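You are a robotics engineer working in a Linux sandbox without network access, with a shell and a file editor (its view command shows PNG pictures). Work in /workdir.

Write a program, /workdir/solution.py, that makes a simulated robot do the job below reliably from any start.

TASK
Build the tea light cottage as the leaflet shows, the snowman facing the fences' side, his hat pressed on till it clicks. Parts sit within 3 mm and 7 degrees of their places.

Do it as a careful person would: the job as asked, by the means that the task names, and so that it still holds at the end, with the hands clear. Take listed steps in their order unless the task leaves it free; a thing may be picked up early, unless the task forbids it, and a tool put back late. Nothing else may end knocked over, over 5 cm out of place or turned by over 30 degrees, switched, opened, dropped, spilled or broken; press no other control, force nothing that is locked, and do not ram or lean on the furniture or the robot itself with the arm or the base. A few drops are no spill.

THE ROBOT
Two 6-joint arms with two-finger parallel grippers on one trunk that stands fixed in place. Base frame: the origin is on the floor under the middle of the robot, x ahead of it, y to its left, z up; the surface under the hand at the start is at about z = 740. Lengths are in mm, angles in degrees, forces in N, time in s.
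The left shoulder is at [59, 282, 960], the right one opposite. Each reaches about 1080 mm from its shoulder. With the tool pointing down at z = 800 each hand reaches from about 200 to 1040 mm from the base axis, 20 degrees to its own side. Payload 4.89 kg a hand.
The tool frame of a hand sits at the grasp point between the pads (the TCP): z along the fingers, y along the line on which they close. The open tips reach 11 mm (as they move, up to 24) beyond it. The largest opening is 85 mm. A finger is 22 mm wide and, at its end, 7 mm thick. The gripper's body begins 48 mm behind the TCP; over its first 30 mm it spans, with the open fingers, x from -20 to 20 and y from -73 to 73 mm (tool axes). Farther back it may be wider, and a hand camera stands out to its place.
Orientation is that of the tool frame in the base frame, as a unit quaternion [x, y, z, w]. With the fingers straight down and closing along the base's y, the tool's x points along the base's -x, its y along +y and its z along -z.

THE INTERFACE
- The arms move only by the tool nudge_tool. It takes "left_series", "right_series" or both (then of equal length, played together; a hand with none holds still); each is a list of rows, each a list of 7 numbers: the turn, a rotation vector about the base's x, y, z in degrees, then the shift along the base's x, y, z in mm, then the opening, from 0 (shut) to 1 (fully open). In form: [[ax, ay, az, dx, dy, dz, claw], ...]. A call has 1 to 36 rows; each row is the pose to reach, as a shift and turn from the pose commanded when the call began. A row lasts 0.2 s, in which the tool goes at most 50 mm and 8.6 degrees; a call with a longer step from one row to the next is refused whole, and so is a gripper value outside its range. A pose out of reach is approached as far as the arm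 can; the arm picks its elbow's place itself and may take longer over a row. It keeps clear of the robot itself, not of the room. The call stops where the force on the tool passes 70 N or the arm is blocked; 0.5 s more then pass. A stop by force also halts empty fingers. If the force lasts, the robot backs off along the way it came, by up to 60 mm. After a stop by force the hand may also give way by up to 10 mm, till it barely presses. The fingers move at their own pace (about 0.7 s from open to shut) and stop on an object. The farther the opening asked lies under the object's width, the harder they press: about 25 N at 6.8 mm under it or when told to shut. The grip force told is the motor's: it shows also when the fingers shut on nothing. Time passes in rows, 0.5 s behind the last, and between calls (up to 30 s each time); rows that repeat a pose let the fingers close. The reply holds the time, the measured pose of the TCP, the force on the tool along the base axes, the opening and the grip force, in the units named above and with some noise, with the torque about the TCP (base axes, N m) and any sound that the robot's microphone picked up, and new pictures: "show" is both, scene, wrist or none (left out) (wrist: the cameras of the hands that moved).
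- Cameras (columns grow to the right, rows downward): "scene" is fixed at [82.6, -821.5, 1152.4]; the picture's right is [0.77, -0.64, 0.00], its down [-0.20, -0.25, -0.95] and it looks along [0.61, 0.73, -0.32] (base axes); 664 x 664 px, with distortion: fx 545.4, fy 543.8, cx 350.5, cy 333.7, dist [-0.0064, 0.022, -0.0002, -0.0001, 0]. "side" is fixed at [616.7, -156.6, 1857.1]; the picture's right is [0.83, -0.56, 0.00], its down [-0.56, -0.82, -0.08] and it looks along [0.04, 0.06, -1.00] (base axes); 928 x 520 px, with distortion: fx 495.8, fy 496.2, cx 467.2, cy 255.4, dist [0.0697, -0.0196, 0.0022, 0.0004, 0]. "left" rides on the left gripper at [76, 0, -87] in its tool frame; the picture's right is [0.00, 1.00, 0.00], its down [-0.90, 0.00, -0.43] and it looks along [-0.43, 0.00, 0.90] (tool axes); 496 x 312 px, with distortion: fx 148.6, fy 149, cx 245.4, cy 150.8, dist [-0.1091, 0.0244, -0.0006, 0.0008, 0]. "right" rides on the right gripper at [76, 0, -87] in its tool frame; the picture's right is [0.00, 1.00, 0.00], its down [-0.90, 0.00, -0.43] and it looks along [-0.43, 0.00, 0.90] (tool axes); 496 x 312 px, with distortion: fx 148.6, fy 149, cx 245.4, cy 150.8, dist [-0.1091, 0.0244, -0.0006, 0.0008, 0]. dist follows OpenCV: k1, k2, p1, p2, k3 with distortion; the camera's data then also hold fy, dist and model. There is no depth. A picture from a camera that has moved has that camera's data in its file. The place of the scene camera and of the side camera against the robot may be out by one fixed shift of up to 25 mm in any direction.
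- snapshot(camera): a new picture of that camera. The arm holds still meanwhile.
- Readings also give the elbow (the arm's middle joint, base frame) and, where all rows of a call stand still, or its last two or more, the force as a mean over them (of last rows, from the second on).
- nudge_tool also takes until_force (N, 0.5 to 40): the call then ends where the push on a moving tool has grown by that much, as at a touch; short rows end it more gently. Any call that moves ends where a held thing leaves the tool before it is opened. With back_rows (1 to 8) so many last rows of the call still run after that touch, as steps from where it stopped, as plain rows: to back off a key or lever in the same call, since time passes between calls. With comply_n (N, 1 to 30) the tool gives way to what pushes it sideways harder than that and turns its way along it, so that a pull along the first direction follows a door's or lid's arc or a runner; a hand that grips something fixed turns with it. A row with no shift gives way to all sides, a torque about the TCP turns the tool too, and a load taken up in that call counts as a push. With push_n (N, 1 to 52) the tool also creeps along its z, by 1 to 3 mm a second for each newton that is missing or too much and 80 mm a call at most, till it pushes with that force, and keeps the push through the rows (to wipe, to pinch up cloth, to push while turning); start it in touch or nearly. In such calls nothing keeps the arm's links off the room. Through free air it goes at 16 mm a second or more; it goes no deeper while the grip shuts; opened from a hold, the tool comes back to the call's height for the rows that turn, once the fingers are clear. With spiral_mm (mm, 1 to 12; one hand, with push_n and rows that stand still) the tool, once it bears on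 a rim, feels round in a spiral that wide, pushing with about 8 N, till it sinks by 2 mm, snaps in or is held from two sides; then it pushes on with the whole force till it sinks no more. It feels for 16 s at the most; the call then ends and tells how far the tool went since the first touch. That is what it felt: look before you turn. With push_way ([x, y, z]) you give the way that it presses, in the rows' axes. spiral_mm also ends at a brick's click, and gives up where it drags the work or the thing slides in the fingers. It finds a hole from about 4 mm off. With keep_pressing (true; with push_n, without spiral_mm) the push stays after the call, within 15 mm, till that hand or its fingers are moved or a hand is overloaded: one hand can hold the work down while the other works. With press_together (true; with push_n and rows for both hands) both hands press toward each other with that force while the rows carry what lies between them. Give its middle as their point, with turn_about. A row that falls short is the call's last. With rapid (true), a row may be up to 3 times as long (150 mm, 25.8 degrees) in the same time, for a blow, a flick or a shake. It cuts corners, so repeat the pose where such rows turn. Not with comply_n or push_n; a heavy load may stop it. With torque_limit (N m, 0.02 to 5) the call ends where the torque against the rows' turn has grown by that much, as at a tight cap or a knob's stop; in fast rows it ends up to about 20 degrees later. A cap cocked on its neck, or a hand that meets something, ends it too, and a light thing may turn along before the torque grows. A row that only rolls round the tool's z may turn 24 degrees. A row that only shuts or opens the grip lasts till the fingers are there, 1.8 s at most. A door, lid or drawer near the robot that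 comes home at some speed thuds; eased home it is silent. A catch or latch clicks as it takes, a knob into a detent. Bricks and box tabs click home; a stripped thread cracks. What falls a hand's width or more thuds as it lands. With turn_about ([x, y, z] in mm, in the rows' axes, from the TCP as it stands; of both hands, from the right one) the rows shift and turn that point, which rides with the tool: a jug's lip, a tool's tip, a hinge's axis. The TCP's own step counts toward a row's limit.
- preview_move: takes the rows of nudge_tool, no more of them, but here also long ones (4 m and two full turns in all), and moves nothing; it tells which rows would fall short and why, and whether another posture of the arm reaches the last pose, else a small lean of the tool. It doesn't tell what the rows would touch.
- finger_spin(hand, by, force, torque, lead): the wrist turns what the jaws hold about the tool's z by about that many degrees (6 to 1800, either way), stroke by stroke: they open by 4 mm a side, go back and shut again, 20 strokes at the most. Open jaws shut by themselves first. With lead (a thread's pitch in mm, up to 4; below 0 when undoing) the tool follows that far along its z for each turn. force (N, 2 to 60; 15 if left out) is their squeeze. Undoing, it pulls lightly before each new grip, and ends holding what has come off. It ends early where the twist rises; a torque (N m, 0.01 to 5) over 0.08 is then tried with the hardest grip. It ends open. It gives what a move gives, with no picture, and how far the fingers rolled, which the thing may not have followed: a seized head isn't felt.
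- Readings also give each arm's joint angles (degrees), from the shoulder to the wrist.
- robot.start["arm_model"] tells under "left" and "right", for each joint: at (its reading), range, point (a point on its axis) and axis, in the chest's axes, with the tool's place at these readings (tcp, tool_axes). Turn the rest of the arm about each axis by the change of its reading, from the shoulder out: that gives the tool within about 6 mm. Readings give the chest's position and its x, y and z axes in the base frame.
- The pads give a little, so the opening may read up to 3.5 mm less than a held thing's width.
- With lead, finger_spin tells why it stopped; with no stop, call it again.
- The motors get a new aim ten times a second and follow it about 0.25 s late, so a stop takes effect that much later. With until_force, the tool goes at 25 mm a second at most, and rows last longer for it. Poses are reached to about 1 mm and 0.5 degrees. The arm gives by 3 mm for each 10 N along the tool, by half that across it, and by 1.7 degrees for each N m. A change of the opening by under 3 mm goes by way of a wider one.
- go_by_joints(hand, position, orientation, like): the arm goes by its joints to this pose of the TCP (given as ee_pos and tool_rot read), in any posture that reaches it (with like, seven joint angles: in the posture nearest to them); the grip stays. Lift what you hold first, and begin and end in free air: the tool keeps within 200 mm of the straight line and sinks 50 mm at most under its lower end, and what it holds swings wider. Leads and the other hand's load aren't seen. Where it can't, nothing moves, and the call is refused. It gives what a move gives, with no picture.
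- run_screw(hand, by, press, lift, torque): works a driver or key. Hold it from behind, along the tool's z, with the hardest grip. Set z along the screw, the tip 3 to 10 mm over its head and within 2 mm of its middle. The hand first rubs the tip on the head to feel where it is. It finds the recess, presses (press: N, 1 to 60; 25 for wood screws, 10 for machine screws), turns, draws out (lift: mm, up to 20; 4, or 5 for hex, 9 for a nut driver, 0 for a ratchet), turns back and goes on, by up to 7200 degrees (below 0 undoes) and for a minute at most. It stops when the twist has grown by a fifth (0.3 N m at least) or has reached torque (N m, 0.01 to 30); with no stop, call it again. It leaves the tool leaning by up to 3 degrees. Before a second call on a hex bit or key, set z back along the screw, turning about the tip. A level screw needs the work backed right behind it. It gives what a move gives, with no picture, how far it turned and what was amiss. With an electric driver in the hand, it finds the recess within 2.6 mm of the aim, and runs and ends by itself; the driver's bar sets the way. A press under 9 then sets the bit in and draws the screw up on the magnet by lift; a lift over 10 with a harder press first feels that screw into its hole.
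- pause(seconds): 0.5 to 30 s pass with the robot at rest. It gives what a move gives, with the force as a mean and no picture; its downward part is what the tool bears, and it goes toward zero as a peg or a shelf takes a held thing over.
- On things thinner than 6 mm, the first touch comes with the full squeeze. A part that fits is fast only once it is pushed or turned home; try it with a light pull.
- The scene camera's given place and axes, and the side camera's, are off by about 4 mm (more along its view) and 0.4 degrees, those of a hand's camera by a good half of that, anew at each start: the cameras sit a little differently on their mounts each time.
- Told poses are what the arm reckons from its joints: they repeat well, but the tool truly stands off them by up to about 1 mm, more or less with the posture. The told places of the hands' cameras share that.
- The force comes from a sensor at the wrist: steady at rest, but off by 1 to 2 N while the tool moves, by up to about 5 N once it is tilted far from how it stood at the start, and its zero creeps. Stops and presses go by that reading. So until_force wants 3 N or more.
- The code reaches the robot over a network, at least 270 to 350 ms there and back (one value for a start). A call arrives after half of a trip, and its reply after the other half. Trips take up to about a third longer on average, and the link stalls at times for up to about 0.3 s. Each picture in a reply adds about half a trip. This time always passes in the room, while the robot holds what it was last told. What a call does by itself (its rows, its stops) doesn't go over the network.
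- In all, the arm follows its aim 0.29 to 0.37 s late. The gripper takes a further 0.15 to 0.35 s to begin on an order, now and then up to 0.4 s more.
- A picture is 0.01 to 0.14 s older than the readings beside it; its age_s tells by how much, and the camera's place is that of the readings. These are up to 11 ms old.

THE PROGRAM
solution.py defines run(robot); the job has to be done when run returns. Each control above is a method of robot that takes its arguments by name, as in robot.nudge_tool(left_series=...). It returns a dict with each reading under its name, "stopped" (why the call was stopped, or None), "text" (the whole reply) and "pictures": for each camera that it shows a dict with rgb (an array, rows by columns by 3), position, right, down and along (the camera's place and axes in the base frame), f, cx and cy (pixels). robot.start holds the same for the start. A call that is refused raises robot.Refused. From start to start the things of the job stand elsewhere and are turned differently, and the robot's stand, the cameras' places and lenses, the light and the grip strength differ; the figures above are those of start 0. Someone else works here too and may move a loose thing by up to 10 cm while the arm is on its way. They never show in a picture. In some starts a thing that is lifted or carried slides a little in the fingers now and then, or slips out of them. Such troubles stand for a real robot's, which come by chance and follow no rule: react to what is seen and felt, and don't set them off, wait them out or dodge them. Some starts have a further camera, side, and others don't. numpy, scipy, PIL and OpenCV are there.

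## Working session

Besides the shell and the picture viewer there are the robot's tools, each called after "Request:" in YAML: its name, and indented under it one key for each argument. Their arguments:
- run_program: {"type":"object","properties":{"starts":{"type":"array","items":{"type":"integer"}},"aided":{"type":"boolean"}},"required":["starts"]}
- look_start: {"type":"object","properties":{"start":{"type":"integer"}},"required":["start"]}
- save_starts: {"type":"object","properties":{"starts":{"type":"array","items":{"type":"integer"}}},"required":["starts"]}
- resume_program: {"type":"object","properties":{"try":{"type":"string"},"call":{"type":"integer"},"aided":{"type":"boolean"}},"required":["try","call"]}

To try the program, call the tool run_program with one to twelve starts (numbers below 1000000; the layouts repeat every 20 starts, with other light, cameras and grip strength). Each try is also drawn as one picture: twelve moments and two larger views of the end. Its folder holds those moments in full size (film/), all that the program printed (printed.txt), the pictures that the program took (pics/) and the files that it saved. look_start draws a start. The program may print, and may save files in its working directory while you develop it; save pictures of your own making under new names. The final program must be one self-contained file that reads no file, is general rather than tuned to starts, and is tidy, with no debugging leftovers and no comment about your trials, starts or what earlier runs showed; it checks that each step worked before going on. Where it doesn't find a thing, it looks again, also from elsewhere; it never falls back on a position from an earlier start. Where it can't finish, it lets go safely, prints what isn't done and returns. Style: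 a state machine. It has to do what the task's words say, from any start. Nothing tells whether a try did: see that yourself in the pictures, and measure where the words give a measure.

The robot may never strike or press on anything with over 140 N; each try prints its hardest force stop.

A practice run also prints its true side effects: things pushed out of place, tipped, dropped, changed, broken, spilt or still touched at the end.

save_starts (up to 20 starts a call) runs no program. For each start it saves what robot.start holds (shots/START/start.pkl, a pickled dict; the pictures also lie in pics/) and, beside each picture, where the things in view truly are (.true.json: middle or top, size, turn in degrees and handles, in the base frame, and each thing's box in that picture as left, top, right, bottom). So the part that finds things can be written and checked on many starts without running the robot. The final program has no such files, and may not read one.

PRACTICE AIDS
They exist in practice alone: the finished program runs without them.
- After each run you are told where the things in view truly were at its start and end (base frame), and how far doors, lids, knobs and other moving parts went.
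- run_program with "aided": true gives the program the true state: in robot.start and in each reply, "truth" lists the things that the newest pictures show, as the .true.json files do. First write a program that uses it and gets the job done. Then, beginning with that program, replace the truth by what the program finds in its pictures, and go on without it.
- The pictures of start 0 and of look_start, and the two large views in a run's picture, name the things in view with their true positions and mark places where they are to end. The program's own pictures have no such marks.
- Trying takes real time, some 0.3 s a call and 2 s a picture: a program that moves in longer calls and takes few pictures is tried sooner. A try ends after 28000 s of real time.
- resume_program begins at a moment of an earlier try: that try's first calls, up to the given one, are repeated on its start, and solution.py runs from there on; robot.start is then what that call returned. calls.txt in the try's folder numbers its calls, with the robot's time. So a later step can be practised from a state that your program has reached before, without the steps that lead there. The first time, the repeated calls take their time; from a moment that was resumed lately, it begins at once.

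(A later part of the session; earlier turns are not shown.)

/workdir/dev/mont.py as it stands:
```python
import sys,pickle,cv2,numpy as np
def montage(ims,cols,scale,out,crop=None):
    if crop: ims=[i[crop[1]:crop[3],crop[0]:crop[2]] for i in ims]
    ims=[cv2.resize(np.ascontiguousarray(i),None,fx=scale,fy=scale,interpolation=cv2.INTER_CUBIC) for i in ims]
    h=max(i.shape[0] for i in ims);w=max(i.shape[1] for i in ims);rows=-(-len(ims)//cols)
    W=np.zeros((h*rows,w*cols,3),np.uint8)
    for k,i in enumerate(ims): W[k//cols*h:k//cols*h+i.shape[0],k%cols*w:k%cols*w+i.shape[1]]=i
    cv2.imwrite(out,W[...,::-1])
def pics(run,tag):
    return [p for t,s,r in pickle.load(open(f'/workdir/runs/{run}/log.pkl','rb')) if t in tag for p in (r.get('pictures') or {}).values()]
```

```bash
cd /workdir && cat src/h_build.py
```

```text
# ----------------------------------------------------------------------------- state machine

# Places over the table for the hand cameras: x, y and how far the tool leans forward.
SURVEY = {'right': ((400, -450, 0), (580, -450, 0), (700, -450, 18), (700, -200, 18), (580, -150, 0),
                    (400, -150, 0)),
          'left': ((400, 290, 0), (580, 290, 0), (700, 200, 18), (400, 80, 0))}
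ATTEMPTS = 8  # for each step
IN_PADS = np.array([1, 0, 1, 0, 1, 0])  # the shifts and turns that closing pads leave as they are
HOLDING_TORQUE = 130  # N mm; with more, a part may turn between the pads
RESTS_ON = {'hat': 'snowman', 'chimney': 'roof'}


class State(Enum):
    SURVEY = auto()
    CHOOSE = auto()
    SEARCH = auto()
    LOOK = auto()
    PICK = auto()
    CARRY = auto()
    ALIGN = auto()
    SEAT = auto()
    PRESS = auto()
    CHECK = auto()
    RECOVER = auto()
    SET_DOWN = auto()
    INSPECT = auto()
    FINISH = auto()


def lookout(x, y, tilt=0, yaw=0, height=290):
    """The tool's pose that puts its camera over a point of the table."""
    return (shift(x, y, TABLE_Z + height) @ turn(Z, yaw) @ turn(Y, -tilt) @ DOWN
            @ pose(np.negative(CAMERA_AT)))


def bearing(arm, point):
    return np.degrees(np.arctan2(*(point - arm.shoulder)[1::-1]))


def all_round(arm, point):
    """Poses of the tool at a point, from which its camera looks down from three sides."""
    return [tool_pose((*point, 0, 0, bearing(arm, point) + yaw)) for yaw in (-115, 0, 115)]


def beside(arm, tool):
    """The pose, shifted along the fingers' line, so that the camera sees the faces that they grip."""
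    across = tool[:3, 1] * (1, 1, 0)
    return pose(70 * across * np.sign(across @ (arm.shoulder - tool[:3, 3])) + 10 * Z) @ tool


def misplacement(part, place):
    """How far a part is from a place, in mm and degrees, with its symmetry allowed for."""
    error, symmetry = inv(place) @ part.pose, KINDS[part.name].symmetry
    twisted = (heading(error) * symmetry + 180) % 360 - 180
    return (norm(apply(error, part.shape.middle) - part.shape.middle),
            np.hypot(lean(error), twisted / symmetry * (symmetry < 24)))


class Builder:
    """Takes each part of the leaflet's steps from where it lies to its place."""

    def __init__(self, robot):
        self.arms = [Arm(robot, 'right'), Arm(robot, 'left')]
        self.arm, self.world = self.arms[0], World()
        self.built, self.astray = [], []
        self.move = self.goal = self.guesses = self.last_seen = None
        self.attempts, self.failed, self.surveyed = 0, [], False

    def run(self):
        state = State.SURVEY
        while state is not State.FINISH:
            try:
                state = getattr(self, state.name.lower())()
            except Trouble as trouble:
                print(f'Step {len(self.built) + 1}: {trouble}.')
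                self.attempts += 1
                state = State.RECOVER if self.attempts < ATTEMPTS + 4 else State.FINISH
        self.finish()

    # Moving and looking

    @property
    def plinth(self):
        return self.world.named('plinth')[0]

    def obstacles(self, arm):
        hands = [hand_at(other.tool, other.width) for other in self.arms if other is not arm]
        return [body for body in self.world.bodies if body is not arm.load] + self.world.walls + hands

    def use(self, arm):
        """Makes this the working arm, with the other one out of its way."""
        for other in self.arms:
            if other is not arm and norm(other.aim - other.parking) > 5:
                self.arm = other
                other.travel(other.parking, self.obstacles(other))
        self.arm = arm

    def views_from(self, arm, poses):
        """Views from those of the poses that the arm can get to, or from near them."""
        self.use(arm)
        views = []
        for wanted in poses:
            goal = arm.vantage(wanted, self.obstacles(arm))
            way = None if goal is None else arm.route(goal, self.obstacles(arm))
            if way is not None:
                views.append(arm.follow(way, OPEN, look=True))
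        return views

    def views_round(self, point):
        """Views of the table round a point, by the arm on that side."""
        arm = min(self.arms, key=lambda arm: norm(arm.shoulder - point))
        return self.views_from(arm, all_round(arm, np.r_[point[:2], TABLE_Z + 155]))

    def calibrate(self, arm, views):
        """Fits the mount of an arm's camera on the plinth, seen from several sides."""
        x, y, _ = self.plinth.pose[:3, 3]
        close = self.views_from(arm, [tool_pose((x, y, TABLE_Z + 145, 0, 0, yaw)) for yaw in (-115, 0, 115)])
        found = fit([self.plinth], views + close, self.world.bodies, (10, 10, 0, 0, 0, 5),
                    reaches=(6, 4, 2.5, 1.5, 1.5), mount_spread=(3, 3, 8, 0.5, 0.5, 0.5))
        return found > 0.45

    def plan(self, parts, arms):
        """The best move for any of the parts: to the step's place, or else to a stopover."""
        name, offset = STEPS[len(self.built)]
        outward = unit((offset[:3, 3] - STEPS[0][1][:3, 3]) * (1, 1, 0))
        place = Place(self.plinth, offset, KINDS[name].entry, True, 12 * outward)
        obstacles = self.world.bodies + self.world.walls
        moves = [plan_move(part, place, arms, obstacles, self.failed) for part in parts]
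        if any(moves):
            return min(filter(None, moves), key=lambda move: move.cost)
        for part in parts:
            for stopover in self.world.stopovers(part):
                move = plan_move(part, stopover, arms, obstacles, self.failed)
                rest = self.world.without(part) + self.world.walls
                if move and plan_move(part.at(move.place.pose), place, self.arms, rest):
                    return move
        return None

    def lose(self, part):
        """Notes that a part is no longer where it was known to be."""
        self.last_seen = part.middle
        self.world.forget(part)

    def measure(self, part, views):
        """Updates the part's pose and the move. False if the move has to be chosen anew."""
        expected = part.middle
        if not views:
            raise Trouble(f'there is no way to look at the {part.name}')
        if not self.world.locate(part, views):
            part.pose = pose(expected - part.middle) @ part.pose
            self.lose(part)
            raise Trouble(f'the {part.name} is not where it was')
        self.move = self.plan([part], [self.arm])
        return self.move is not None and norm(part.middle - expected) < 25

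    def sight_load(self, view, jolted=False):
        """Fits the held part, which may have slid down between the pads, or turned if it was jolted."""
        arm, part = self.arm, self.arm.load
        across, pads = arm.tool[:3, 1], apply(arm.tool, (fingertip(arm.width) - 10) * Z)
        sag = unit(across[2] * across - Z)
        frame = pose(pads, np.c_[np.cross(across, sag), across, sag])
        gripped, rest = (part.pose if jolted else arm.tool @ inv(arm.first_grip)), self.world.without(part)
        spread = (0.2, 0.15, 0.5 if jolted else 2, 0.1, 2 if jolted else 0.2, KINDS[part.name].doubt)
        trials = []
        for k in range(8):
            trial = part.at((about(pads, turn(across, 4 * k - 16)) if jolted else pose(3 * k * sag)) @ gripped)
            found = fit([trial], [view], rest, spread, frame, (2.5, 1.5, 1.2), shadowed=True)
            moved = norm((trial.pose - gripped)[:3, 3])
            trials.append((found - 0.03 * (moved > 2) - 0.007 * moved, trial.pose))
        part.pose = max(trials, key=lambda trial: trial[0])[1]
        arm.grip = inv(part.pose) @ arm.tool
        if jolted:
            arm.first_grip = arm.grip

    def sight_place(self, view):
        """Fits what the held part goes onto. Returns the place's pose."""
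        arm, place, name = self.arm, self.move.place, self.move.part.name
        if place.carrier is not self.world.table and not self.world.track(place.carrier, [view]):
            higher = [arm.follow(arm.line(shift(z=70) @ arm.aim), look=True) for _ in range(2)]
            if not self.world.track(place.carrier, higher):
                raise Trouble(f'the {place.carrier.name} is not to be seen')
            raise Trouble(f'the {place.carrier.name} had to be found anew')
        if place.final and name in RESTS_ON:
            base = self.world.named(RESTS_ON[name])[0]
            seen = base.at(base.pose)
            fit([seen], [view], self.world.without(base), (0.7, 0.7, 0.3, 0.5, 0.5, 1), reaches=(2.5, 1.5))
            return pose(apply(seen.pose @ inv(base.pose), place.pose[:3, 3]), place.pose[:3, :3])
        return place.pose

    def in_place(self, views):
        """Whether the views show the part that was let go in its place, turned the right way."""
        part, place, rest = self.move.part, self.move.place, self.world.without(self.move.part)
        part.pose = place.pose
        if place.carrier is not self.world.table:
            self.world.track(place.carrier, views)
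        seen = part.at(place.pose)
        fit([seen], views, rest, (1, 1, 1.5, 1.5, 1.5, 3))
        seen.pose = likeliest_turn(seen, views, rest)
        distance, angle = misplacement(seen, place.pose)
        return distance < 2.5 and angle < 6 and merit(seen, views, rest).share > FOUND

    def height(self):
        """How far the held part is over its place."""
        return self.arm.load.pose[2, 3] - self.goal[2, 3]

    def lower(self, height, force, step):
        """Lowers the held part to a height over its place. True if it met that force on the way."""
        poses = self.arm.line(shift(z=min(height - self.height(), 0)) @ self.arm.aim, step)
        return any(self.arm.send(poses[k:k + 36], until_force=force) for k in range(0, len(poses), 36))

    def enter(self):
        """Eases the part through its entry. A wide one is hardly pushed, lest it turn in the pads."""
        arm, entry, lever = self.arm, self.move.place.entry, max(KINDS[self.arm.load.name].foot)
        hanging = arm.force[2]
        for force in (3, 5, 8, 13):
            guided = self.height() < entry - 2 and force <= 8
            if force * lever > HOLDING_TORQUE and not guided:
                break
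            if not self.lower(entry - 6, force, 0.35):
                return lever < 30 or arm.force[2] - hanging < 2
            if arm.clicked or self.height() < 2:
                return True
        return False

    def sink(self):
        """Lowers the entered part till it bears; if it sticks before its place, it is pushed."""
        if not (self.lower(9, 6, 4.5) or self.lower(-14, 6, 1.5)):
            raise Trouble(f'nothing carries the {self.arm.load.name}')
        if self.height() > 2:
            self.lower(-14, 13, 1.5)

    def let_go(self):
        """Opens the fingers a little and draws the hand back."""
        arm = self.arm
        arm.load = None
        arm.follow([], arm.held_width + RELEASE)
        arm.follow(arm.line(arm.aim @ shift(z=-BACK_OFF), 12))

    # States

    def survey(self):
        """Looks over the table, calibrates both cameras and finds all the things."""
        world = self.world = World()
        seen, yaw = {}, 25 * ((self.attempts + 1) % 3 - 1)
        for arm in self.arms:
            seen[arm] = self.views_from(arm, [lookout(*point, yaw) for point in SURVEY[arm.side]])
            arm.camera.white = table_white(seen[arm])
        views = sum(seen.values(), [])
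        world.area = table_area(views)
        world.discover((*CARRIERS, 'roof', 'leaflet'), views)
        world.enclose()
        if not all(self.calibrate(arm, seen[arm]) for arm in reversed(self.arms)):
            raise Trouble('the plinth is not to be seen')
        for tray in sum(map(world.named, TRAYS), []):
            world.track(tray, best_views(tray, views, 4))
        world.bodies = world.without(*world.named('leaflet'), *world.named('roof'))
        world.discover(('roof', 'leaflet', 'chimney', 'hat', 'tea light', 'snowman'), views)
        world.enclose()
        self.surveyed = True
        return State.CHOOSE

    def choose(self):
        """Chooses the part, the arm and the grip for the next step; loose parts go first."""
        if len(self.built) == len(STEPS):
            return State.INSPECT
        parts = [part for part in self.world.named(STEPS[len(self.built)][0]) if part not in self.built]
        if not parts:
            return State.SEARCH
        loose = [part for part in parts if part not in self.world.seats]
        self.move = self.plan(loose, self.arms) or self.plan([p for p in parts if p not in loose], self.arms)
        if not self.move:
            self.lose(parts[0])
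            raise Trouble(f'there is no way to grip the {parts[0].name}')
        return State.LOOK

    def search(self):
        """Looks for the next part: where it was last seen, then all over the table."""
        name, world = STEPS[len(self.built)][0], self.world
        points = [np.array([x, y, TABLE_Z]) for y in (-100, -400, 200) for x in (480, 760)]
        if self.last_seen is not None:
            points = [self.last_seen, *sorted(points, key=lambda point: norm(point - self.last_seen))]
        for point in points:
            views = self.views_round(point)
            for carrier in sum(map(world.named, CARRIERS), []):
                if views and norm((carrier.middle - point)[:2]) < 200:
                    world.track(carrier, views)
            if views and world.discover([name], views, upright=False):
                return State.CHOOSE
        raise Trouble(f'the {name} is not to be seen')

    def look(self):
        """Measures the part from close by and settles the grip."""
        part, arm, views = self.move.part, self.move.arm, []
        if KINDS[part.name].faced:
            views = self.views_from(arm, all_round(arm, part.middle + 65 * Z))
        if not views or self.measure(part, views):
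            over = part.pose @ self.move.grip @ shift(z=-75)
            if self.measure(part, views + self.views_from(arm, [beside(arm, over), over])):
                return State.PICK
        raise Trouble(f'the {part.name} lies otherwise than it seemed')

    def pick(self):
        """Grips the part and lifts it clear."""
        move, arm, part = self.move, self.arm, self.move.part
        tool, rest = part.pose @ move.grip, self.world.without(part)
        arm.follow([], move.width + APPROACH)
        arm.travel(tool @ shift(z=-BACK_OFF), self.obstacles(arm))
        if arm.send(arm.line(tool, 4) + [tool], until_force=6) and norm((arm.tool - tool)[:3, 3]) > 2:
            raise Trouble(f'the fingers met something over the {part.name}')
        arm.follow([], 0)
        if not -4 < arm.width - move.width < 2.5:
            arm.follow([], max(arm.width, move.width) + APPROACH)
            raise Trouble(f'the fingers did not close on the {part.name}')
        self.world.seats.pop(part, None)
        slack = inv(arm.tool) @ tool
        part.pose = arm.tool @ twist(np.r_[slack[:3, 3], rotation_vector(slack)] * IN_PADS) @ inv(move.grip)
        arm.hold(part)
        lift = next((rise for rise in (25, 45, 65) if gap(part.at(shift(z=rise) @ part.pose), rest) > 4), 90)
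        arm.follow(arm.line(shift(z=lift) @ arm.aim, 7))
        return State.CARRY

    def carry(self):
        """Brings the part over its place."""
        arm, place = self.arm, self.move.place
        view = arm.travel(place.above(HOVER) @ arm.grip, self.obstacles(arm), look=True)
        expected = place.pose
        self.sight_load(view)
        self.goal, self.guesses = self.sight_place(view), Guesses(KINDS[arm.load.name])
        if norm((self.goal - expected)[:3, 3]) > 8:
            raise Trouble(f'the {place.carrier.name} has been moved')
        return State.ALIGN

    def align(self):
        """Holds the part just over its entry and measures both once more."""
        arm, poise = self.arm, shift(z=self.move.place.entry + POISE)
        arm.send(arm.line(poise @ self.goal @ arm.grip, 5), look=True, until_force=12)
        self.sight_load(arm.view())
        goal = self.sight_place(arm.view())
        if norm((goal - self.goal)[:3, 3]) > 8:
            raise Trouble(f'the {self.move.place.carrier.name} has been moved')
        self.goal = between(self.goal, goal) if norm((goal - self.goal)[:2, 3]) < 1 else goal
        return State.SEAT

    def seat(self):
        """Lowers the part into its place; where it lands on a rim, it tries a little to the side."""
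        arm, place, guesses = self.arm, self.move.place, self.guesses
        start = shift(z=place.entry + POISE - 1) @ self.goal @ spot(*guesses.best[:2], 0, guesses.best[2])
        arm.follow(arm.line(start @ arm.grip, 3))
        home = np.clip(place.entry / 2, 3, 15)
        if self.enter() or self.height() < home:
            self.sink()
        if arm.load.name == 'hat' and place.final and (arm.clicked or self.height() < place.entry - 2):
            return State.PRESS
        if self.height() < home:
            return State.CHECK
        landed = inv(self.goal) @ arm.load.pose
        guesses.rule_out((*landed[:2, 3], heading(landed)))
        rise = shift(z=max(place.entry + POISE - self.height(), POISE))
        view = arm.follow(arm.line(rise @ arm.aim, 5), look=True)
        if landed[2, 3] < place.entry - 2:
            self.sight_load(view, jolted=True)
        if guesses.misses > 6:
            raise Trouble(f'the {arm.load.name} does not go into its place')
        return State.ALIGN

    def press(self):
        """Presses the hat on till it clicks."""
        for force in (15, 25, 38):
            if not self.arm.clicked:
                self.arm.send(self.arm.line(shift(z=-16) @ self.arm.aim, 1), until_force=force)
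        if not self.arm.clicked and self.height() > 1.5:
            raise Trouble('the hat does not click')
        return State.CHECK

    def check(self):
        """Lets go of the part and sees whether it stands in its place; in doubt, from more sides."""
        arm, part, place = self.arm, self.move.part, self.move.place
        self.let_go()
        views = self.views_from(arm, [beside(arm, arm.aim @ shift(z=-20))])
        if not (views and self.in_place(views)):
            views += self.views_from(arm, all_round(arm, part.middle + 90 * Z))
            if not (views and self.in_place(views)):
                raise Trouble(f'the {part.name} is not in its place')
        if place.carrier is not self.world.table:
            self.world.seat(part, place.carrier, place.offset)
        self.move, self.failed = None, []
        if place.final:
            self.built.append(part)
            self.attempts, self.last_seen = 0, None
        return State.CHOOSE

    def recover(self):
        """Gets the hand clear after some trouble, and says how to go on."""
        arm, dropped = self.arm, self.arm.slipped and self.arm.width < 1.5
        if dropped:
            self.lose(arm.load)
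            arm.load = None
        elif self.move:
            self.failed.append(self.move)
        if not arm.clear([arm.aim], self.obstacles(arm), 14):
            way = Z * max(BACK_OFF, self.move.place.entry) if arm.load else -BACK_OFF * arm.aim[:3, 2]
            arm.send(arm.line(pose(way) @ arm.aim, 8), until_force=20)
        if arm.load:
            given_up = arm.slipped or self.attempts >= ATTEMPTS or self.failed.count(self.move) > 2
            return State.SET_DOWN if given_up else State.CARRY
        self.move = None
        if self.attempts >= ATTEMPTS:
            return State.FINISH
        if not self.surveyed:
            return State.SURVEY
        return State.SEARCH if dropped else State.CHOOSE

    def set_down(self):
        """Sets the held part down as it hangs, on a free spot of the table."""
        arm, part = self.arm, self.arm.load
        way = self.world.clearing(part) - np.r_[part.middle[:2], part.corners[:, 2].min()]
        outward = bearing(arm, part.middle + way) - tool_state(arm.aim)[5]
        over = about(part.middle + way, turn(Z, outward)) @ pose(way + 40 * Z) @ arm.aim
        arm.travel(over, self.obstacles(arm))
        arm.send(arm.line(shift(z=-50) @ arm.aim, 2), until_force=4)
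        self.lose(part)
        self.let_go()
        return State.SEARCH if self.attempts < ATTEMPTS else State.FINISH

    def inspect(self):
        """Looks round the cottage; a part that shows clearly, but not in its place, isn't done."""
        point = self.plinth.middle + 270 * Z
        arm = min(self.arms, key=lambda arm: norm(arm.shoulder - point))
        views = self.views_from(arm, all_round(arm, point))
        if views and self.world.track(self.plinth, views):
            self.astray = [part.name for part in self.built if self.world.missing(part, views)]
        return State.FINISH

    def finish(self):
        """Clears the hands away and reports."""
        try:
            self.use(None)
        except Trouble as trouble:
            print(f'At the end, {trouble}.')
        missing = self.astray + [name for name, _ in STEPS[len(self.built):]]
        print(f'Not done: {", ".join(missing)}.' if missing else 'The cottage is built.')


def run(robot):
    Builder(robot).run()
```

```bash
cd /workdir && cat dev/z_dev.py dev/lib.py dev/y_resume.py dev/t56.py dev/brief.py; ls dev runs
```

```text
# ======== DEV ONLY ========
import pickle, time, traceback, os
np.set_printoptions(precision=1, suppress=True, linewidth=200)
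BB = []; LOG = []; OUT = open('dev.txt', 'w'); TRUTH = []
def say(*a): print(*a, file=OUT, flush=True)
class Spy:
    def __init__(s, robot): s.r = robot; s.start = robot.start; s.Refused = robot.Refused; s.n = 0
    def nudge_tool(s, **kw):
        t = time.time(); rep = s.r.nudge_tool(**kw); rep['wall'] = time.time() - t; s.n += 1; side = 'left' if 'left_series' in kw else 'right'
        if rep.get('truth'): TRUTH[:] = rep['truth']
        rec = {k: v for k, v in rep.items() if k != 'pictures'}
        rec['pictures'] = {n: dict(p, rgb=cv2.imencode('.png', np.asarray(p['rgb']))[1]) for n, p in (rep.get('pictures') or {}).items() if n != 'side'}
        LOG.append(('call', s.n, kw, rec))
        extra = [l for l in rep['text'].split('\n') if l.strip() and not l.startswith(('left_', 'right_', 'chest', 'time', 'left joints', 'right joints', 'stopped in'))]
        opts = {k: v for k, v in kw.items() if 'series' not in k and k != 'show'}
        if (opts and rep['stopped']) or rep['stopped'] or extra:
            say(f"    c{s.n} {list(opts.values())} z{rep[side+'_ee_pos'][2]} F{rep[side+'_contact_force']} T{rep[side+'_torque']} w{rep[side+'_width']}", 'F-STOP' if 'as much as was asked' in (rep['stopped'] or '') else (rep['stopped'] or '')[:150], ' | '.join(extra)[:200])
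        return rep
def terr(b):
    c = [t for t in TRUTH if b.name.split()[-1] in t['name'] and (b.name in t['name'] or 'gable' not in b.name)]
    if not c: return ''
    t = min(c, key=lambda t: norm(b.middle - t['centre'])); per = 360 / max(KINDS[b.name].symmetry, KINDS[b.name].lookalikes)
    return f"[err {b.middle - t['centre']} yaw {(heading(b.pose) - t['yaw'] + per / 2) % per - per / 2:.0f} tilt {lean(b.pose):.0f}/{t['tilt']}]"
def snapshot_state(B):
    w = B.world; idx = {b: i for i, b in enumerate(w.bodies)}
    return dict(bodies=[(b.name, b.pose.copy()) for b in w.bodies], seats={idx[p]: (idx[c], o) for p, (c, o) in w.seats.items() if p in idx}, built=[idx.get(p) for p in B.built],
                cams={a.side: (a.camera.mount, a.camera.white) for a in B.arms}, area=w.area, part=idx.get(B.move.part) if B.move else None,
                grip=B.arm.grip if B.arm else None, side=B.arm.side if B.arm else None, goal=getattr(B, 'goal', None), offset=B.move.place.offset if B.move else None, first_grip=B.arm.first_grip if B.arm else None)
def wrap(cls, name, post):
    f = getattr(cls, name)
    def g(s, *a, **k):
        t = time.process_time(); r = f(s, *a, **k); post(s, r, time.process_time() - t, *a); return r
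    setattr(cls, name, g)
def post_state(name):
    def post(B, r, dt, *a):
        n = B.arms[0].robot.n; LOG.append(('state', n, name, snapshot_state(B))); m = B.move; x = ''
        if name == 'survey': x = '\n'.join(f'   {b.name} {b.pose[:3,3]} {heading(b.pose):.0f} l{lean(b.pose):.0f} {terr(b)}' for b in B.world.bodies[1:] if b not in B.world.seats) + '\n' + str([a.camera.mount[:3, 3] for a in B.arms])
        if name == 'choose' and m and r is State.LOOK: x = f'=== {len(B.built)} {m.part.name} {m.arm.side} cost {m.cost:.1f} final {m.place.final}'
        if name == 'look' and m: x = f'{m.part.pose[:3,3]} l{lean(m.part.pose):.0f} {terr(m.part)} slant {slant(m.part.pose @ m.grip):.0f} w{m.width}'
        if name == 'pick': x = f'w {B.arm.width}'
        if name in ('seat', 'press') and B.arm.load: x = f'height {B.height():.1f} side {(inv(B.goal) @ B.arm.load.pose)[:2,3]} {heading(inv(B.goal) @ B.arm.load.pose):.1f}'
        if name == 'recover': x = LASTPRINT[0]
        if name not in ('carry', 'align') or r.name not in ('ALIGN', 'SEAT'): say(f'c{n} {name}->{r.name} {dt:.0f}s', x)
    return post
for _n in [s.name.lower() for s in State if s is not State.FINISH]: wrap(Builder, _n, post_state(_n))
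_sl = Builder.sight_load
def sight_load(B, view, jolted=False):
    p = B.arm.load; T = B.arm.tool; before = T @ inv(B.arm.first_grip); r = _sl(B, view, jolted)
    d = T[:3, :3].T @ (p.pose - before)[:3, 3]; rv = T[:3, :3].T @ rotation_vector(p.pose @ inv(before))
    say(f'    load foot{d} rot{rv} {terr(p)}'); return r
Builder.sight_load = sight_load
LASTPRINT = ['']; _print = print
def print(*a, **k):
    if 'file' not in k: LASTPRINT[0] = str(a[0])
    _print(*a, **k)
_tr = World.track
def track(W, c, views, *a, **k):
    before = c.pose; r = _tr(W, c, views, *a, **k)
    (not r or norm((c.pose - before)[:3,3]) > 0.9 or LASTFIT[0] < 0.62) and say(f'    track {c.name} {r} d{(c.pose - before)[:3,3]} {heading(c.pose @ inv(before)):.1f} q{LASTFIT[0]:.2f}'); return r
World.track = track
LASTFIT = [0]; _fit = fit
def fit(*a, **k):
    LASTFIT[0] = _fit(*a, **k); return LASTFIT[0]
wrap(World, 'settle', lambda W, r, dt, *a: say(f'    settle {r.body.name} sh{r.share:.2f} {r.body.pose[:3,3]} {heading(r.body.pose):.0f} l{lean(r.body.pose):.0f}'))
wrap(Search, 'best', lambda S, r, dt, *a: say(f'    best {r.body.name} sh{r.share:.2f} g{r.gain:.0f} {r.body.pose[:3,3]} l{lean(r.body.pose):.0f} {dt:.0f}s'))
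_mp = misplacement
def misplacement(part, place):
    r = _mp(part, place); e = inv(place) @ part.pose
    say(f'    placed {part.name} d{r[0]:.1f} a{r[1]:.1f} {e[:3,3]} {rotation_vector(e)} q{LASTFIT[0]:.2f}'); return r
def run(robot):
    t0 = time.time(); LOG.append(('start', 0, None, {k: v for k, v in robot.start.items() if k != 'pictures'}))
    try: BB.append(Builder(Spy(robot))); BB[0].run()
    except Exception: say(traceback.format_exc()); print(traceback.format_exc()[-600:])
    finally: say(f'real {time.time() - t0:.0f}s cpu {time.process_time():.0f}s'); pickle.dump(LOG, open('log.pkl', 'wb'))
_lo = Builder.lower
def lower(B, h, force, step):
    r = _lo(B, h, force, step); e = inv(B.goal) @ B.arm.load.pose
    if r: say(f'      landed {e[:3,3]} {heading(e):.1f} f{force}')
    return r
Builder.lower = lower
wrap(World, 'missing', lambda W, r, dt, *a: say(f'    inspect {a[0].name} {r} q{LASTFIT[0]:.2f}'))
wrap(Builder, 'calibrate', lambda B, r, dt, *a: say(f'    calib {r} q{LASTFIT[0]:.2f}'))
_mer = merit; LASTMERIT = [0]
def merit(*a, **k):
    r = _mer(*a, **k); LASTMERIT[0] = r.share; return r
wrap(Builder, 'in_place', lambda B, r, dt, *a: say(f'    in_place {r} sh{LASTMERIT[0]:.2f}'))
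import glob,pickle,sys,time,re
import numpy as np
np.set_printoptions(precision=2,suppress=True,linewidth=170)
for f in sorted(glob.glob('/workdir/src/*.py')): exec(compile(open(f).read(),f,'exec'))
from mont import montage
def loadlog(run): return pickle.load(open(f'/workdir/runs/{run}/log.pkl','rb'))
def toolpose(rep,side): return pose(rep[side+'_ee_pos'],Rotation.from_quat(rep[side+'_tool_rot']).as_matrix())
def logviews(L,tags,cams=None):
    cams=cams or {s:Camera() for s in ('left','right','scene')}; V=[]; last={}
    for t,s,r in L:
        last.update(r); last['pictures']=r.get('pictures'); r=last
        if t in tags:
            for n,p in (r.get('pictures') or {}).items():
                if n in cams:
                    v=View(p,cams[n],Body('hand',hand_shape(int(round(min(r[s+'_width'],85)))),toolpose(r,s))); v.side=n; v.tag=t; V.append(v)
    return V
def overlay(view,bodies,scene=(),scale=4,pad=12,crop=None,gamma=1.0):
    O=Outline(bodies,view,[b for b in scene if b not in bodies]); px=view.project(O.points)
    if crop is None:
        if not len(px): return np.zeros((10,10,3),'uint8')
        lo=np.maximum(px.min(0)-pad,0).astype(int); hi=np.minimum(px.max(0)+pad,view.size).astype(int)
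    else: lo,hi=np.array(crop[:2]),np.array(crop[2:])
    im=view.rgb[lo[1]:hi[1],lo[0]:hi[0]]
    if scale>20: scale=scale/max(im.shape[:2])
    im=cv2.resize(np.ascontiguousarray(((im/255.)**gamma*255).astype('uint8')),None,fx=scale,fy=scale,interpolation=cv2.INTER_CUBIC)
    for p in px: cv2.circle(im,tuple(((p-lo+.5)*scale*16-8).round().astype(int)),14,(0,255,255),-1,cv2.LINE_AA,4)
    return im
def show(ims,cols,out='a'): montage(ims,cols,1,f'/workdir/pics/{out}.png')
SH={'plinth':plinth_pieces(),'post':post_pieces(),'side wall':wall_pieces(),'door':gable_pieces(1),'window':gable_pieces(0),'fence':fence_pieces(),'fir':fir_pieces(),'roof':roof_pieces(),'chimney':chimney_pieces(),'light':light_pieces(),'snowman':snowman_pieces(),'hat':hat_pieces(),'leaflet':leaflet_pieces(),'table':[(box(1500,1500,(-30,0)),'table')]}
SH={k:Shape(v) for k,v in SH.items()}
def truthbodies(T):
    out=[]
    for t in T:
        k=[n for n in list(SH)[:10] if n in t['name']]
        if not k: continue
        k=k[0]; S=SH[k]; P=shift(*t['centre'])@turn(Z,t['yaw'])@pose(-S.middle)
        if k=='plinth': P[2,3]=740+PLINTH
        out.append(Body(k,S,P)); out[-1].t=t
    return out
def calibrated(s):
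    L=loadlog(f'007_start{s}'); B=truthbodies(L[0][2]['truth']); V=logviews(L,['calib','survey'])
    for side in ('left','right'):
        W=[v for v in V if v.side==side]
        W[0].camera.white=table_white([v for v in W if v.tag=='survey'])
        fit(B[:1],W,[],(10,10,0,0,0,5),mount_spread=(3,3,8,.5,.5,.5),reaches=(6,4,2.5,1.5,1.5))
    return B,V
def ortho(V,P):
    ims=[]
    for v in V:
        px=v.project(P); ok=v.holds(px,3)&(px[...,1]<175)&(abs(px[...,0]-245)<200)
        im=sample(v.image,px); im[~ok]=np.nan; ims.append(im)
    import warnings; warnings.simplefilter('ignore')
    return np.nan_to_num(np.nanmedian(ims,0))

TAB=Body('table',TABLE,shift(600,0,740))

def drawn(view,bodies,scene,scale=1.25): return overlay(view,bodies,scene,scale=scale,crop=(0,0,496,250))
def errs(found,T):
    out=[]
    for t in T:
        c=[b for b in found if b.name.split()[-1] in t['name'] and (b.name in t['name'] or 'gable' not in b.name)]
        if not c: out.append(t['name'][-8:]+' MISSING'); continue
        b=min(c,key=lambda b:norm(b.middle-t['centre'])); d=b.middle-t['centre']; per=360/KINDS[b.name].symmetry
        a=(heading(b.pose)-t['yaw']+per/2)%per-per/2 if per>20 else 0
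        if norm(d)>4 or abs(a)>4 or abs(lean(b.pose)-t['tilt'])>4: out.append(f"{b.name} {d.round(1)} yaw{a:.0f} lean{lean(b.pose):.0f}/{t['tilt']}")
    return out
def cached(s,tags=('survey',)):
    bodies,cams=pickle.load(open(f'/workdir/cache/big{s}.pkl','rb')); L=loadlog(f'007_start{s}')
    return [TAB]+[Body(n,KINDS[n].shape,p) for n,p in bodies],logviews(L,tags,{k:Camera(*c) for k,c in cams.items()}),L[0][2]['truth']
class Run:
    """replay helper for z_dev logs"""
    def __init__(s,name):
        s.name=name; s.b={}; s.L=loadlog(name); s.calls={n:(kw,r) for t,n,kw,r in s.L if t=='call'}; s.states=[(n,k,d) for t,n,k,d in s.L if t=='state']; s.start=s.L[0][3]
    def state(s,n):
        """latest snapshot before call n"""
        return [x for x in s.states if x[0]<n][-1][2]
    def world(s,n):
        d=s.state(n); W=World(); W.bodies+=[Body(nm,KINDS[nm].shape,p.copy()) for nm,p in d['bodies'][1:]]; W.area=d['area']
        W.seats={W.bodies[i]:(W.bodies[c],o) for i,(c,o) in d['seats'].items()}
        W.part=W.bodies[d['part']] if d['part'] is not None else None; W.d=d; return W
    def view(s,n,d=None):
        kw,r=s.calls[n]; side='left' if 'left_series' in kw else 'right'; p=dict(r['pictures'][side]); p['rgb']=cv2.imdecode(p['rgb'],1)
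        d=d or s.state(max(n,s.states[0][0]+1)); T=toolpose(r,side); mount,white=d['cams'][side]
        if s.name<'011':
            if side not in s.b: s.b[side]=baseoff(s,side)
            T=pose(s.b[side])@T; mount=inv(T)@pose(p['position'],Rotation.from_matrix(np.transpose([p['right'],p['down'],p['along']])).as_matrix())@mount
        v=View(p,Camera(mount,white),hand_at(T,r[side+'_width'])); v.tool=T; v.truth=r.get('truth'); return v
    def pics(s,a=0,b=10**6): return [n for n,(kw,r) in s.calls.items() if r['pictures'] and a<=n<=b]
def sceneview(R,n,cam):
    kw,r=R.calls[n]; side='left' if 'left_series' in kw else 'right'; p=dict(r['pictures']['scene']); p['rgb']=cv2.imdecode(p['rgb'],1)
    v=View(p,cam,hand_at(toolpose(r,side),r[side+'_width'])); v.tool=toolpose(r,side); v.truth=r.get('truth'); return v
def scenecam(R,verbose=False):
    cam=Camera(); W=R.world(22); n0=[n for n in R.pics() if 'scene' in R.calls[n][1]['pictures']]; v=sceneview(R,n0[0],cam); v.n=n0[0]
    pts=np.array([(x,y,740) for x in range(320,900,10) for y in range(-500,400,10)],float); px=v.project(pts); c=sample(v.rgb,px[v.holds(px)]).astype(float)
    cam.white=np.median(c[(np.ptp(c,axis=1)<0.22*c.max(1))&(c.mean(1)>.7*np.percentile(c.mean(1),80))],0)
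    G=[b for b in W.bodies if b.name in ('plinth',*TRAYS) or b in W.seats]
    sh=Shape([(apply(b.pose,c),*col) for b in G for c,*col in b.shape.source])
    t=time.time(); m=merit(Body('all',sh,pose()),[v],W.without(*G),grid(36,1.5,v.pose[:3,0],v.pose[:3,1]))
    cam.mount=pose(-v.pose[:3,:3].T@m.body.pose[:3,3]); q=fit(G,[v],W.bodies,np.zeros(6),reaches=(4,2.5,1.5,1.5),mount_spread=(8,8,15,.5,.5,.5))
    if verbose: print(m.share,m.body.pose[:3,3],cam.mount[:3,3],rotation_vector(cam.mount),q,time.time()-t)
    return cam
def baseoff(R,sd):
    b=[]
    for n in R.pics():
        kw,r=R.calls[n]; side='left' if 'left_series' in kw else 'right'
        if side==sd: T=toolpose(r,side); b.append(np.array(r['pictures'][side]['position'])-T[:3,3]-T[:3,:3]@(75.7,0,-87))
    return np.median(b,0) if R.name<'011' else np.zeros(3)
def loadviews(R,kinds=('carry',)):
    """(n, world with the part at its pose as gripped, own view, truth entry) for each look with a load"""
    grip=None; B={sd:baseoff(R,sd) for sd in ('left','right')}
    for n,k,d in R.states:
        if k=='pick':
            b=B[d['side']]; T=toolpose(R.calls[n][1],d['side']); grip=d['grip']@pose((T[:3,:3].T@b)*(1,0,1))
        if k in kinds and R.calls[n][1]['pictures']:
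            W=R.world(n+1); v=R.view(n); p=W.part; p.pose=v.tool@inv(grip); W.grip=grip; W.b=b
            c=[t for t in v.truth if p.name.split()[-1] in t['name'] and (p.name in t['name'] or 'gable' not in p.name)]
            yield n,W,v,(min(c,key=lambda t:norm(p.middle-t['centre'])) if c else None)
class FakeRobot:
    Refused=RuntimeError
    def __init__(s,R,n):
        fake=dict(right=(1,0,0),down=(0,1,0),along=(0,0,1),position=(0,0,0))
        s.start=dict(R.start); s.start.update({k:v for k,v in R.calls[n][1].items() if k!='pictures'}); s.start['pictures']=dict(left=fake,right=fake)
def builder(R,n):
    B=Builder(FakeRobot(R,n)); W=B.world=R.world(n+1); W.area=W.area if W.area.shape==(2,2) else np.array([[280.,-650],[985,570]]); W.enclose()
    for a in B.arms: a.camera.mount,a.camera.white=W.d['cams'][a.side]
    return B

# ======== DEV: rebuild the Builder from a logged moment ========
def restore(robot, run, call):
    L = pickle.load(open(f'/workdir/runs/{run}/log.pkl', 'rb'))
    d = [x for x in L if x[0] == 'state' and x[1] <= call][-1][3]
    start = dict(L[0][3]); start.update({k: v for k, v in robot.start.items() if k != 'pictures'})
    fake = dict(right=(1, 0, 0), down=(0, 1, 0), along=(0, 0, 1), position=(0, 0, 0))
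    start['pictures'] = dict(left=fake, right=fake)
    spy = Spy(robot); spy.start = start; spy.n = call
    LOG.append(('start', 0, None, L[0][3]))
    B = Builder(spy); W = B.world; BB.append(B)
    W.bodies += [Body(nm, KINDS[nm].shape, p.copy()) for nm, p in d['bodies'][1:]]
    W.area = d['area']; W.enclose(); B.surveyed = True
    W.seats = {W.bodies[i]: (W.bodies[c], o) for i, (c, o) in d['seats'].items()}
    B.built = [W.bodies[i] for i in d['built']]
    for a in B.arms:
        a.camera.mount, a.camera.white = d['cams'][a.side]
        a.opening = OPEN if a.width > 84 else a.width
        if a.side == d['side']: B.arm = a
    if d['part'] is not None and B.arm.reply[B.arm.side + '_gripper_force'] > 5:
        part, a = W.bodies[d['part']], B.arm
        a.hold(part); a.grip, a.first_grip, a.opening = d['grip'], d['first_grip'], 0
        a.read(start)
        name, offset = STEPS[len(B.built)]
        outward = unit((offset[:3, 3] - STEPS[0][1][:3, 3]) * (1, 1, 0))
        B.move = Move(part, Place(B.plinth, d['offset'], KINDS[name].entry, True, 12 * outward), a, a.grip, a.width, 0)
        B.goal, B.guesses = d['goal'], Guesses(KINDS[name])
    LOG.append(('state', call, 'restore', snapshot_state(B)))
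    return B
def experiment(body):
    def run(robot):
        try: body(robot)
        except Exception: say(traceback.format_exc()); print(traceback.format_exc()[-600:])
        finally: pickle.dump(LOG, open('log.pkl', 'wb'))
    return run
"""place-fit variants vs landings"""
from lib import *
def placements(R):
    out=[]; cur=None
    for n,k,d in R.states:
        if k=='carry': cur=dict(hover=n,align=None,land=[])
        if k=='align' and cur and cur['align'] is None: cur['align']=n
        if k=='seat' and cur:
            # first seat after this carry
            if not cur['land']: out.append(cur)
            cur['land'].append((n,d))
    return out
def fitplace(W,v,names,start,spread,reaches=(3,2,1.5)):
    pl=W.named('plinth')[0]; D=start@inv(pl.pose)
    G=[b for b in [pl,*W.riders(pl)] if names is None or b.name in names]
    T=[b.at(D@b.pose) for b in G]
    W.part.pose=v.tool@inv(W.d['grip'])
    q=fit(T,[v],W.without(*G),spread,frame=pose(apply(start@W.d['offset'],(0,0,10))),reaches=reaches)
    return T[0].pose@inv(G[0].pose)@pl.pose,q
if __name__=='__main__':
  for name in sys.argv[1:]:
    R=Run(name); P0=R.world(22).named('plinth')[0].pose; print(name)
    for c in placements(R):
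        W=R.world(c['hover']+1); nm=W.part.name
        if nm in('hat','chimney') or norm(W.d['goal'][:3,3]-(P0@W.d['offset'])[:3,3])>5: continue
        off=W.d['offset']; ref=P0@off
        n,d=c['land'][-1]; sd=d['side']; fin=inv(ref)@toolpose(R.calls[n][1],sd)@inv(d['grip'])
        ok=fin[2,3]<4
        f=lambda P:'%5.1f%5.1f%5.1f'%tuple((inv(ref)@P@off)[:3,3])
        s=f"{nm[:6]:6}{sd[0]} land {('%5.1f%5.1f%5.1f'%tuple(fin[:3,3])) if ok else '     -         '} m{len(c['land'])-1} old {f(R.state(c['align']+1)['goal']@inv(off))}"
        for names in (('plinth',),('plinth','post')):
            P1,q1=fitplace(W,R.view(c['hover']),names,P0,(.8,.8,.3,.1,.1,.3))
            W2=R.world(c['align']+1); P2,q2=fitplace(W2,R.view(c['align']),names,P1,(.3,.3,.15,.05,.05,.15),(2,1.5))
            s+=f" | {f(P1)} >{f(P2)}"
        print(s,flush=True)
import sys,re
for f in sys.argv[1:]:
    print('#####',f); line=''
    for l in open(f'/workdir/runs/{f}/dev.txt'):
        l=re.sub(r'\s+',' ',l.strip()).replace('[ ','[').replace(' ]',']').replace('-0. ','0 ').replace('-0.]','0]').replace('. ',' ').replace('.]',']')
        if '===' in l: print(line); line=l.split(' ')[0]+' '+l.split('===')[1].replace(' final True','').replace(' cost','')
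        elif 'look->' in l: line+=' '+(re.search(r' l\d+',l).group(0)+' '+re.search(r'slant.*',l).group(0)).replace('slant ','s').replace('l0 ','').replace('s0 ','')
        elif l.startswith('load'): line+=' L'+re.search(r'foot(\[.*?\])',l).group(1)
        elif l.startswith('landed'): m=re.findall(r'-?[\d.]+',l); line+=f' ({float(m[0]):g},{float(m[1]):g},{float(m[2]):g}|{m[-1]})'
        elif l.startswith('placed'): line+=' P'+''.join(re.findall(r' [da][\d.]+',l))
        elif l.startswith('in_place'): line+=' '+l[9:].replace('True ','')
        elif l.startswith('inspect') and 'True' in l: line+=' '+l
        elif 'heard' in l: line+=' <'+re.search('heard: (.*)',l).group(1)[:20]+'>'
        elif 'recover' in l or 'set_down' in l or 'search->' in l: line+='\n    '+l
        elif l.startswith(('real','Traceback')): line+=' '+l
    print(line)
dev:
base.py
brief.py
camlib.py
e1.py
e2.py
e3.py
e4.py
e5.py
e6.py
leaf.py
lib.py
meas.py
mont.py
t1.py
t10.py
t11.py
t12.py
t13.py
t14.py
t15.py
t16.py
t17.py
t18.py
t19.py
t2.py
t20.py
t21.py
t22.py
t23.py
t24.py
t25.py
t26.py
t27.py
t28.py
t29.py
t3.py
t30.py
t31.py
t32.py
t33.py
t34.py
t35.py
t36.py
t37.py
t38.py
t39.py
t4.py
t40.py
t41.py
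t42.py
t43.py
t44.py
t45.py
t46.py
t47.py
t48.py
t49.py
t5.py
t50.py
t51.py
t52.py
t53.py
t54.py
t55.py
t56.py
t6.py
t7.py
t8.py
t9.py
y_resume.py
z_dev.py

runs:
002_start19
003_start0
004_start0
005_start7
006_start7
007_start0
007_start1
007_start14
007_start17
007_start19
007_start2
007_start3
007_start4
007_start5
007_start6
007_start8
007_start9
008_start0
008_start4
009_start0
009_start4
010_start0
010_start1
010_start2
010_start4
010_start5
010_start6
010_start7
010_start8
011_start2
011_start7
012_start7
013_start7
014_start10
014_start11
014_start12
014_start13
014_start15
014_start16
014_start18
014_start19
014_start3
014_start9
```

```bash
cd /workdir && grep -h -o -i ".\{0,120\}out of reach.\{0,200\}" runs/01*/dev.txt | head -5; echo; grep -h -i "left the tool\|leaves the tool\|slipped" runs/014*/dev.txt | head -12; cat dev/t50.py; free -m
```

```text
    c52 [] z848.6 F[0.9, -0.9, -0.8] T[0.06, 0.07, 0.0] w85.2  right hand out of reach, approached as far as the arm can: row 14 (row 14: the arm would meet the other arm; short by 8.0 mm and 7.0 degrees)
    c53 [] z848.7 F[1.0, -0.8, -1.0] T[0.04, 0.09, -0.01] w85.2  right hand out of reach, approached as far as the arm can: row 1 (row 1: the arm would meet the other arm; short by 32.0 mm and 0.0 degrees)
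    c54 [] z848.7 F[0.8, -0.7, -1.2] T[0.03, 0.05, 0.0] w85.2  right hand out of reach, approached as far as the arm can: row 1 (row 1: the arm would meet the other arm; short by 30.0 mm and 0.0 degrees)
    c56 [] z848.7 F[1.1, -0.8, -1.1] T[0.01, 0.1, 0.0] w50.0  right hand out of reach, approached as far as the arm can: row 1 (row 1: the arm would meet the other arm; short by 30.0 mm and 0.0 degrees)
    c57 [] z841.8 F[0.4, -0.2, -0.7] T[0.01, 0.1, -0.01] w50.0  right hand out of reach, approached as far as the arm can: row 8 (row 8: the arm would meet the other arm; short by 14.0 mm and 0.0 degrees)

    c92 [] z878.9 F[0.2, 0.1, -0.2] T[-0.02, 0.03, -0.01] w0.0 stopped in row 16 (left hand): the held thing left the tool; the commanded pose is now the measured one 
c92 recover->SEARCH 0s Step 5: the post has slipped.
c195 recover->SEARCH 0s Step 8: the side wall has slipped.
    c196 [] z854.0 F[0.2, 0.4, -0.2] T[-0.05, 0.03, -0.01] w0.0 stopped in row 1 (left hand): the held thing left the tool; the commanded pose is now the measured one 
c196 recover->CHOOSE 0s Step 8: stopped in row 1 (left hand): the held thing left the tool; the commanded pose is now the measured one.
c230 recover->SEARCH 0s Step 9: the side wall has slipped.
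    c231 [] z853.3 F[0.3, 0.6, -0.2] T[-0.09, 0.03, 0.0] w0.0 stopped in row 1 (left hand): the held thing left the tool; the commanded pose is now the measured one 
c231 recover->CHOOSE 0s Step 9: stopped in row 1 (left hand): the held thing left the tool; the commanded pose is now the measured one.
"""offline survey on all logged surveys"""
from lib import *
def old_views(s):
    L=loadlog(f'007_start{s}'); last={}; out={'survey':{'left':[],'right':[]},'calib':{'left':[],'right':[]}}; cams={}
    for t,sd,r in L:
        last.update(r); last['pictures']=r.get('pictures'); r=last
        if t in out:
            for n,p in (r.get('pictures') or {}).items():
                if n in('left','right') and n==sd:
                    T=toolpose(r,sd)
                    cams.setdefault(sd,Camera(inv(T)@pose(p['position'],Rotation.from_matrix(np.transpose([p['right'],p['down'],p['along']])).as_matrix())))
                    out[t][sd].append(View(p,cams[sd],hand_at(T,r[sd+'_width'])))
    return out,cams,L[0][2]['truth']
def new_views(name):
    R=Run(name); n1=R.states[0][0]; out={'survey':{'left':[],'right':[]},'calib':{'left':[],'right':[]}}; cams={}
    for k,n in enumerate(R.pics(1,n1)):
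        kw,r=R.calls[n]; sd='left' if 'left_series' in kw else 'right'; p=dict(r['pictures'][sd]); p['rgb']=cv2.imdecode(p['rgb'],1); T=toolpose(r,sd)
        cams.setdefault(sd,Camera(inv(T)@pose(p['position'],Rotation.from_matrix(np.transpose([p['right'],p['down'],p['along']])).as_matrix())))
        out['survey' if k<10 else 'calib'][sd].append(View(p,cams[sd],hand_at(T,r[sd+'_width'])))
    return out,cams,R.start.get('truth') or []
class A: pass
class Off(Builder):
    def __init__(s,views,cams):
        s.arms=[]; s.v=views; s.n={'left':0,'right':0}; s.attempts=0; s.surveyed=False
        for sd in('right','left'): a=A(); a.side=sd; a.camera=cams[sd]; s.arms.append(a)
    def views_from(s,arm,poses):
        s.n[arm.side]+=1; return s.v['survey' if s.n[arm.side]==1 else 'calib'][arm.side]
_b=Search.best; OUTS=[]
def best(S,kind,*a):
    r=_b(S,kind,*a); OUTS.append(f"{kind.name[:7]} {r.share:.2f}"+(f" {r.body.pose[:3,3].round().astype(int)}" if kind.name in('snowman','leaflet') else '')); return r
Search.best=best
_f=fit
def fit2(*a,**k):
    q=_f(*a,**k)
    if k.get('mount_spread'): OUTS.append(f'CAL{q:.2f}')
    return q
import lib; lib.fit=fit2
if __name__=='__main__':
  for name in sys.argv[1:]:
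    V,C,T=old_views(int(name[9:])) if name.startswith('007') else new_views(name)
    OUTS.clear(); B=Off(V,C); B.survey(); print(name,B.world.area.ravel(),'|'.join(OUTS[2:]),errs(B.world.bodies[1:],T),flush=True)
               total        used        free      shared  buff/cache   available
Mem:            3987         412        3433          13         399        3574
Swap:              0           0           0
```

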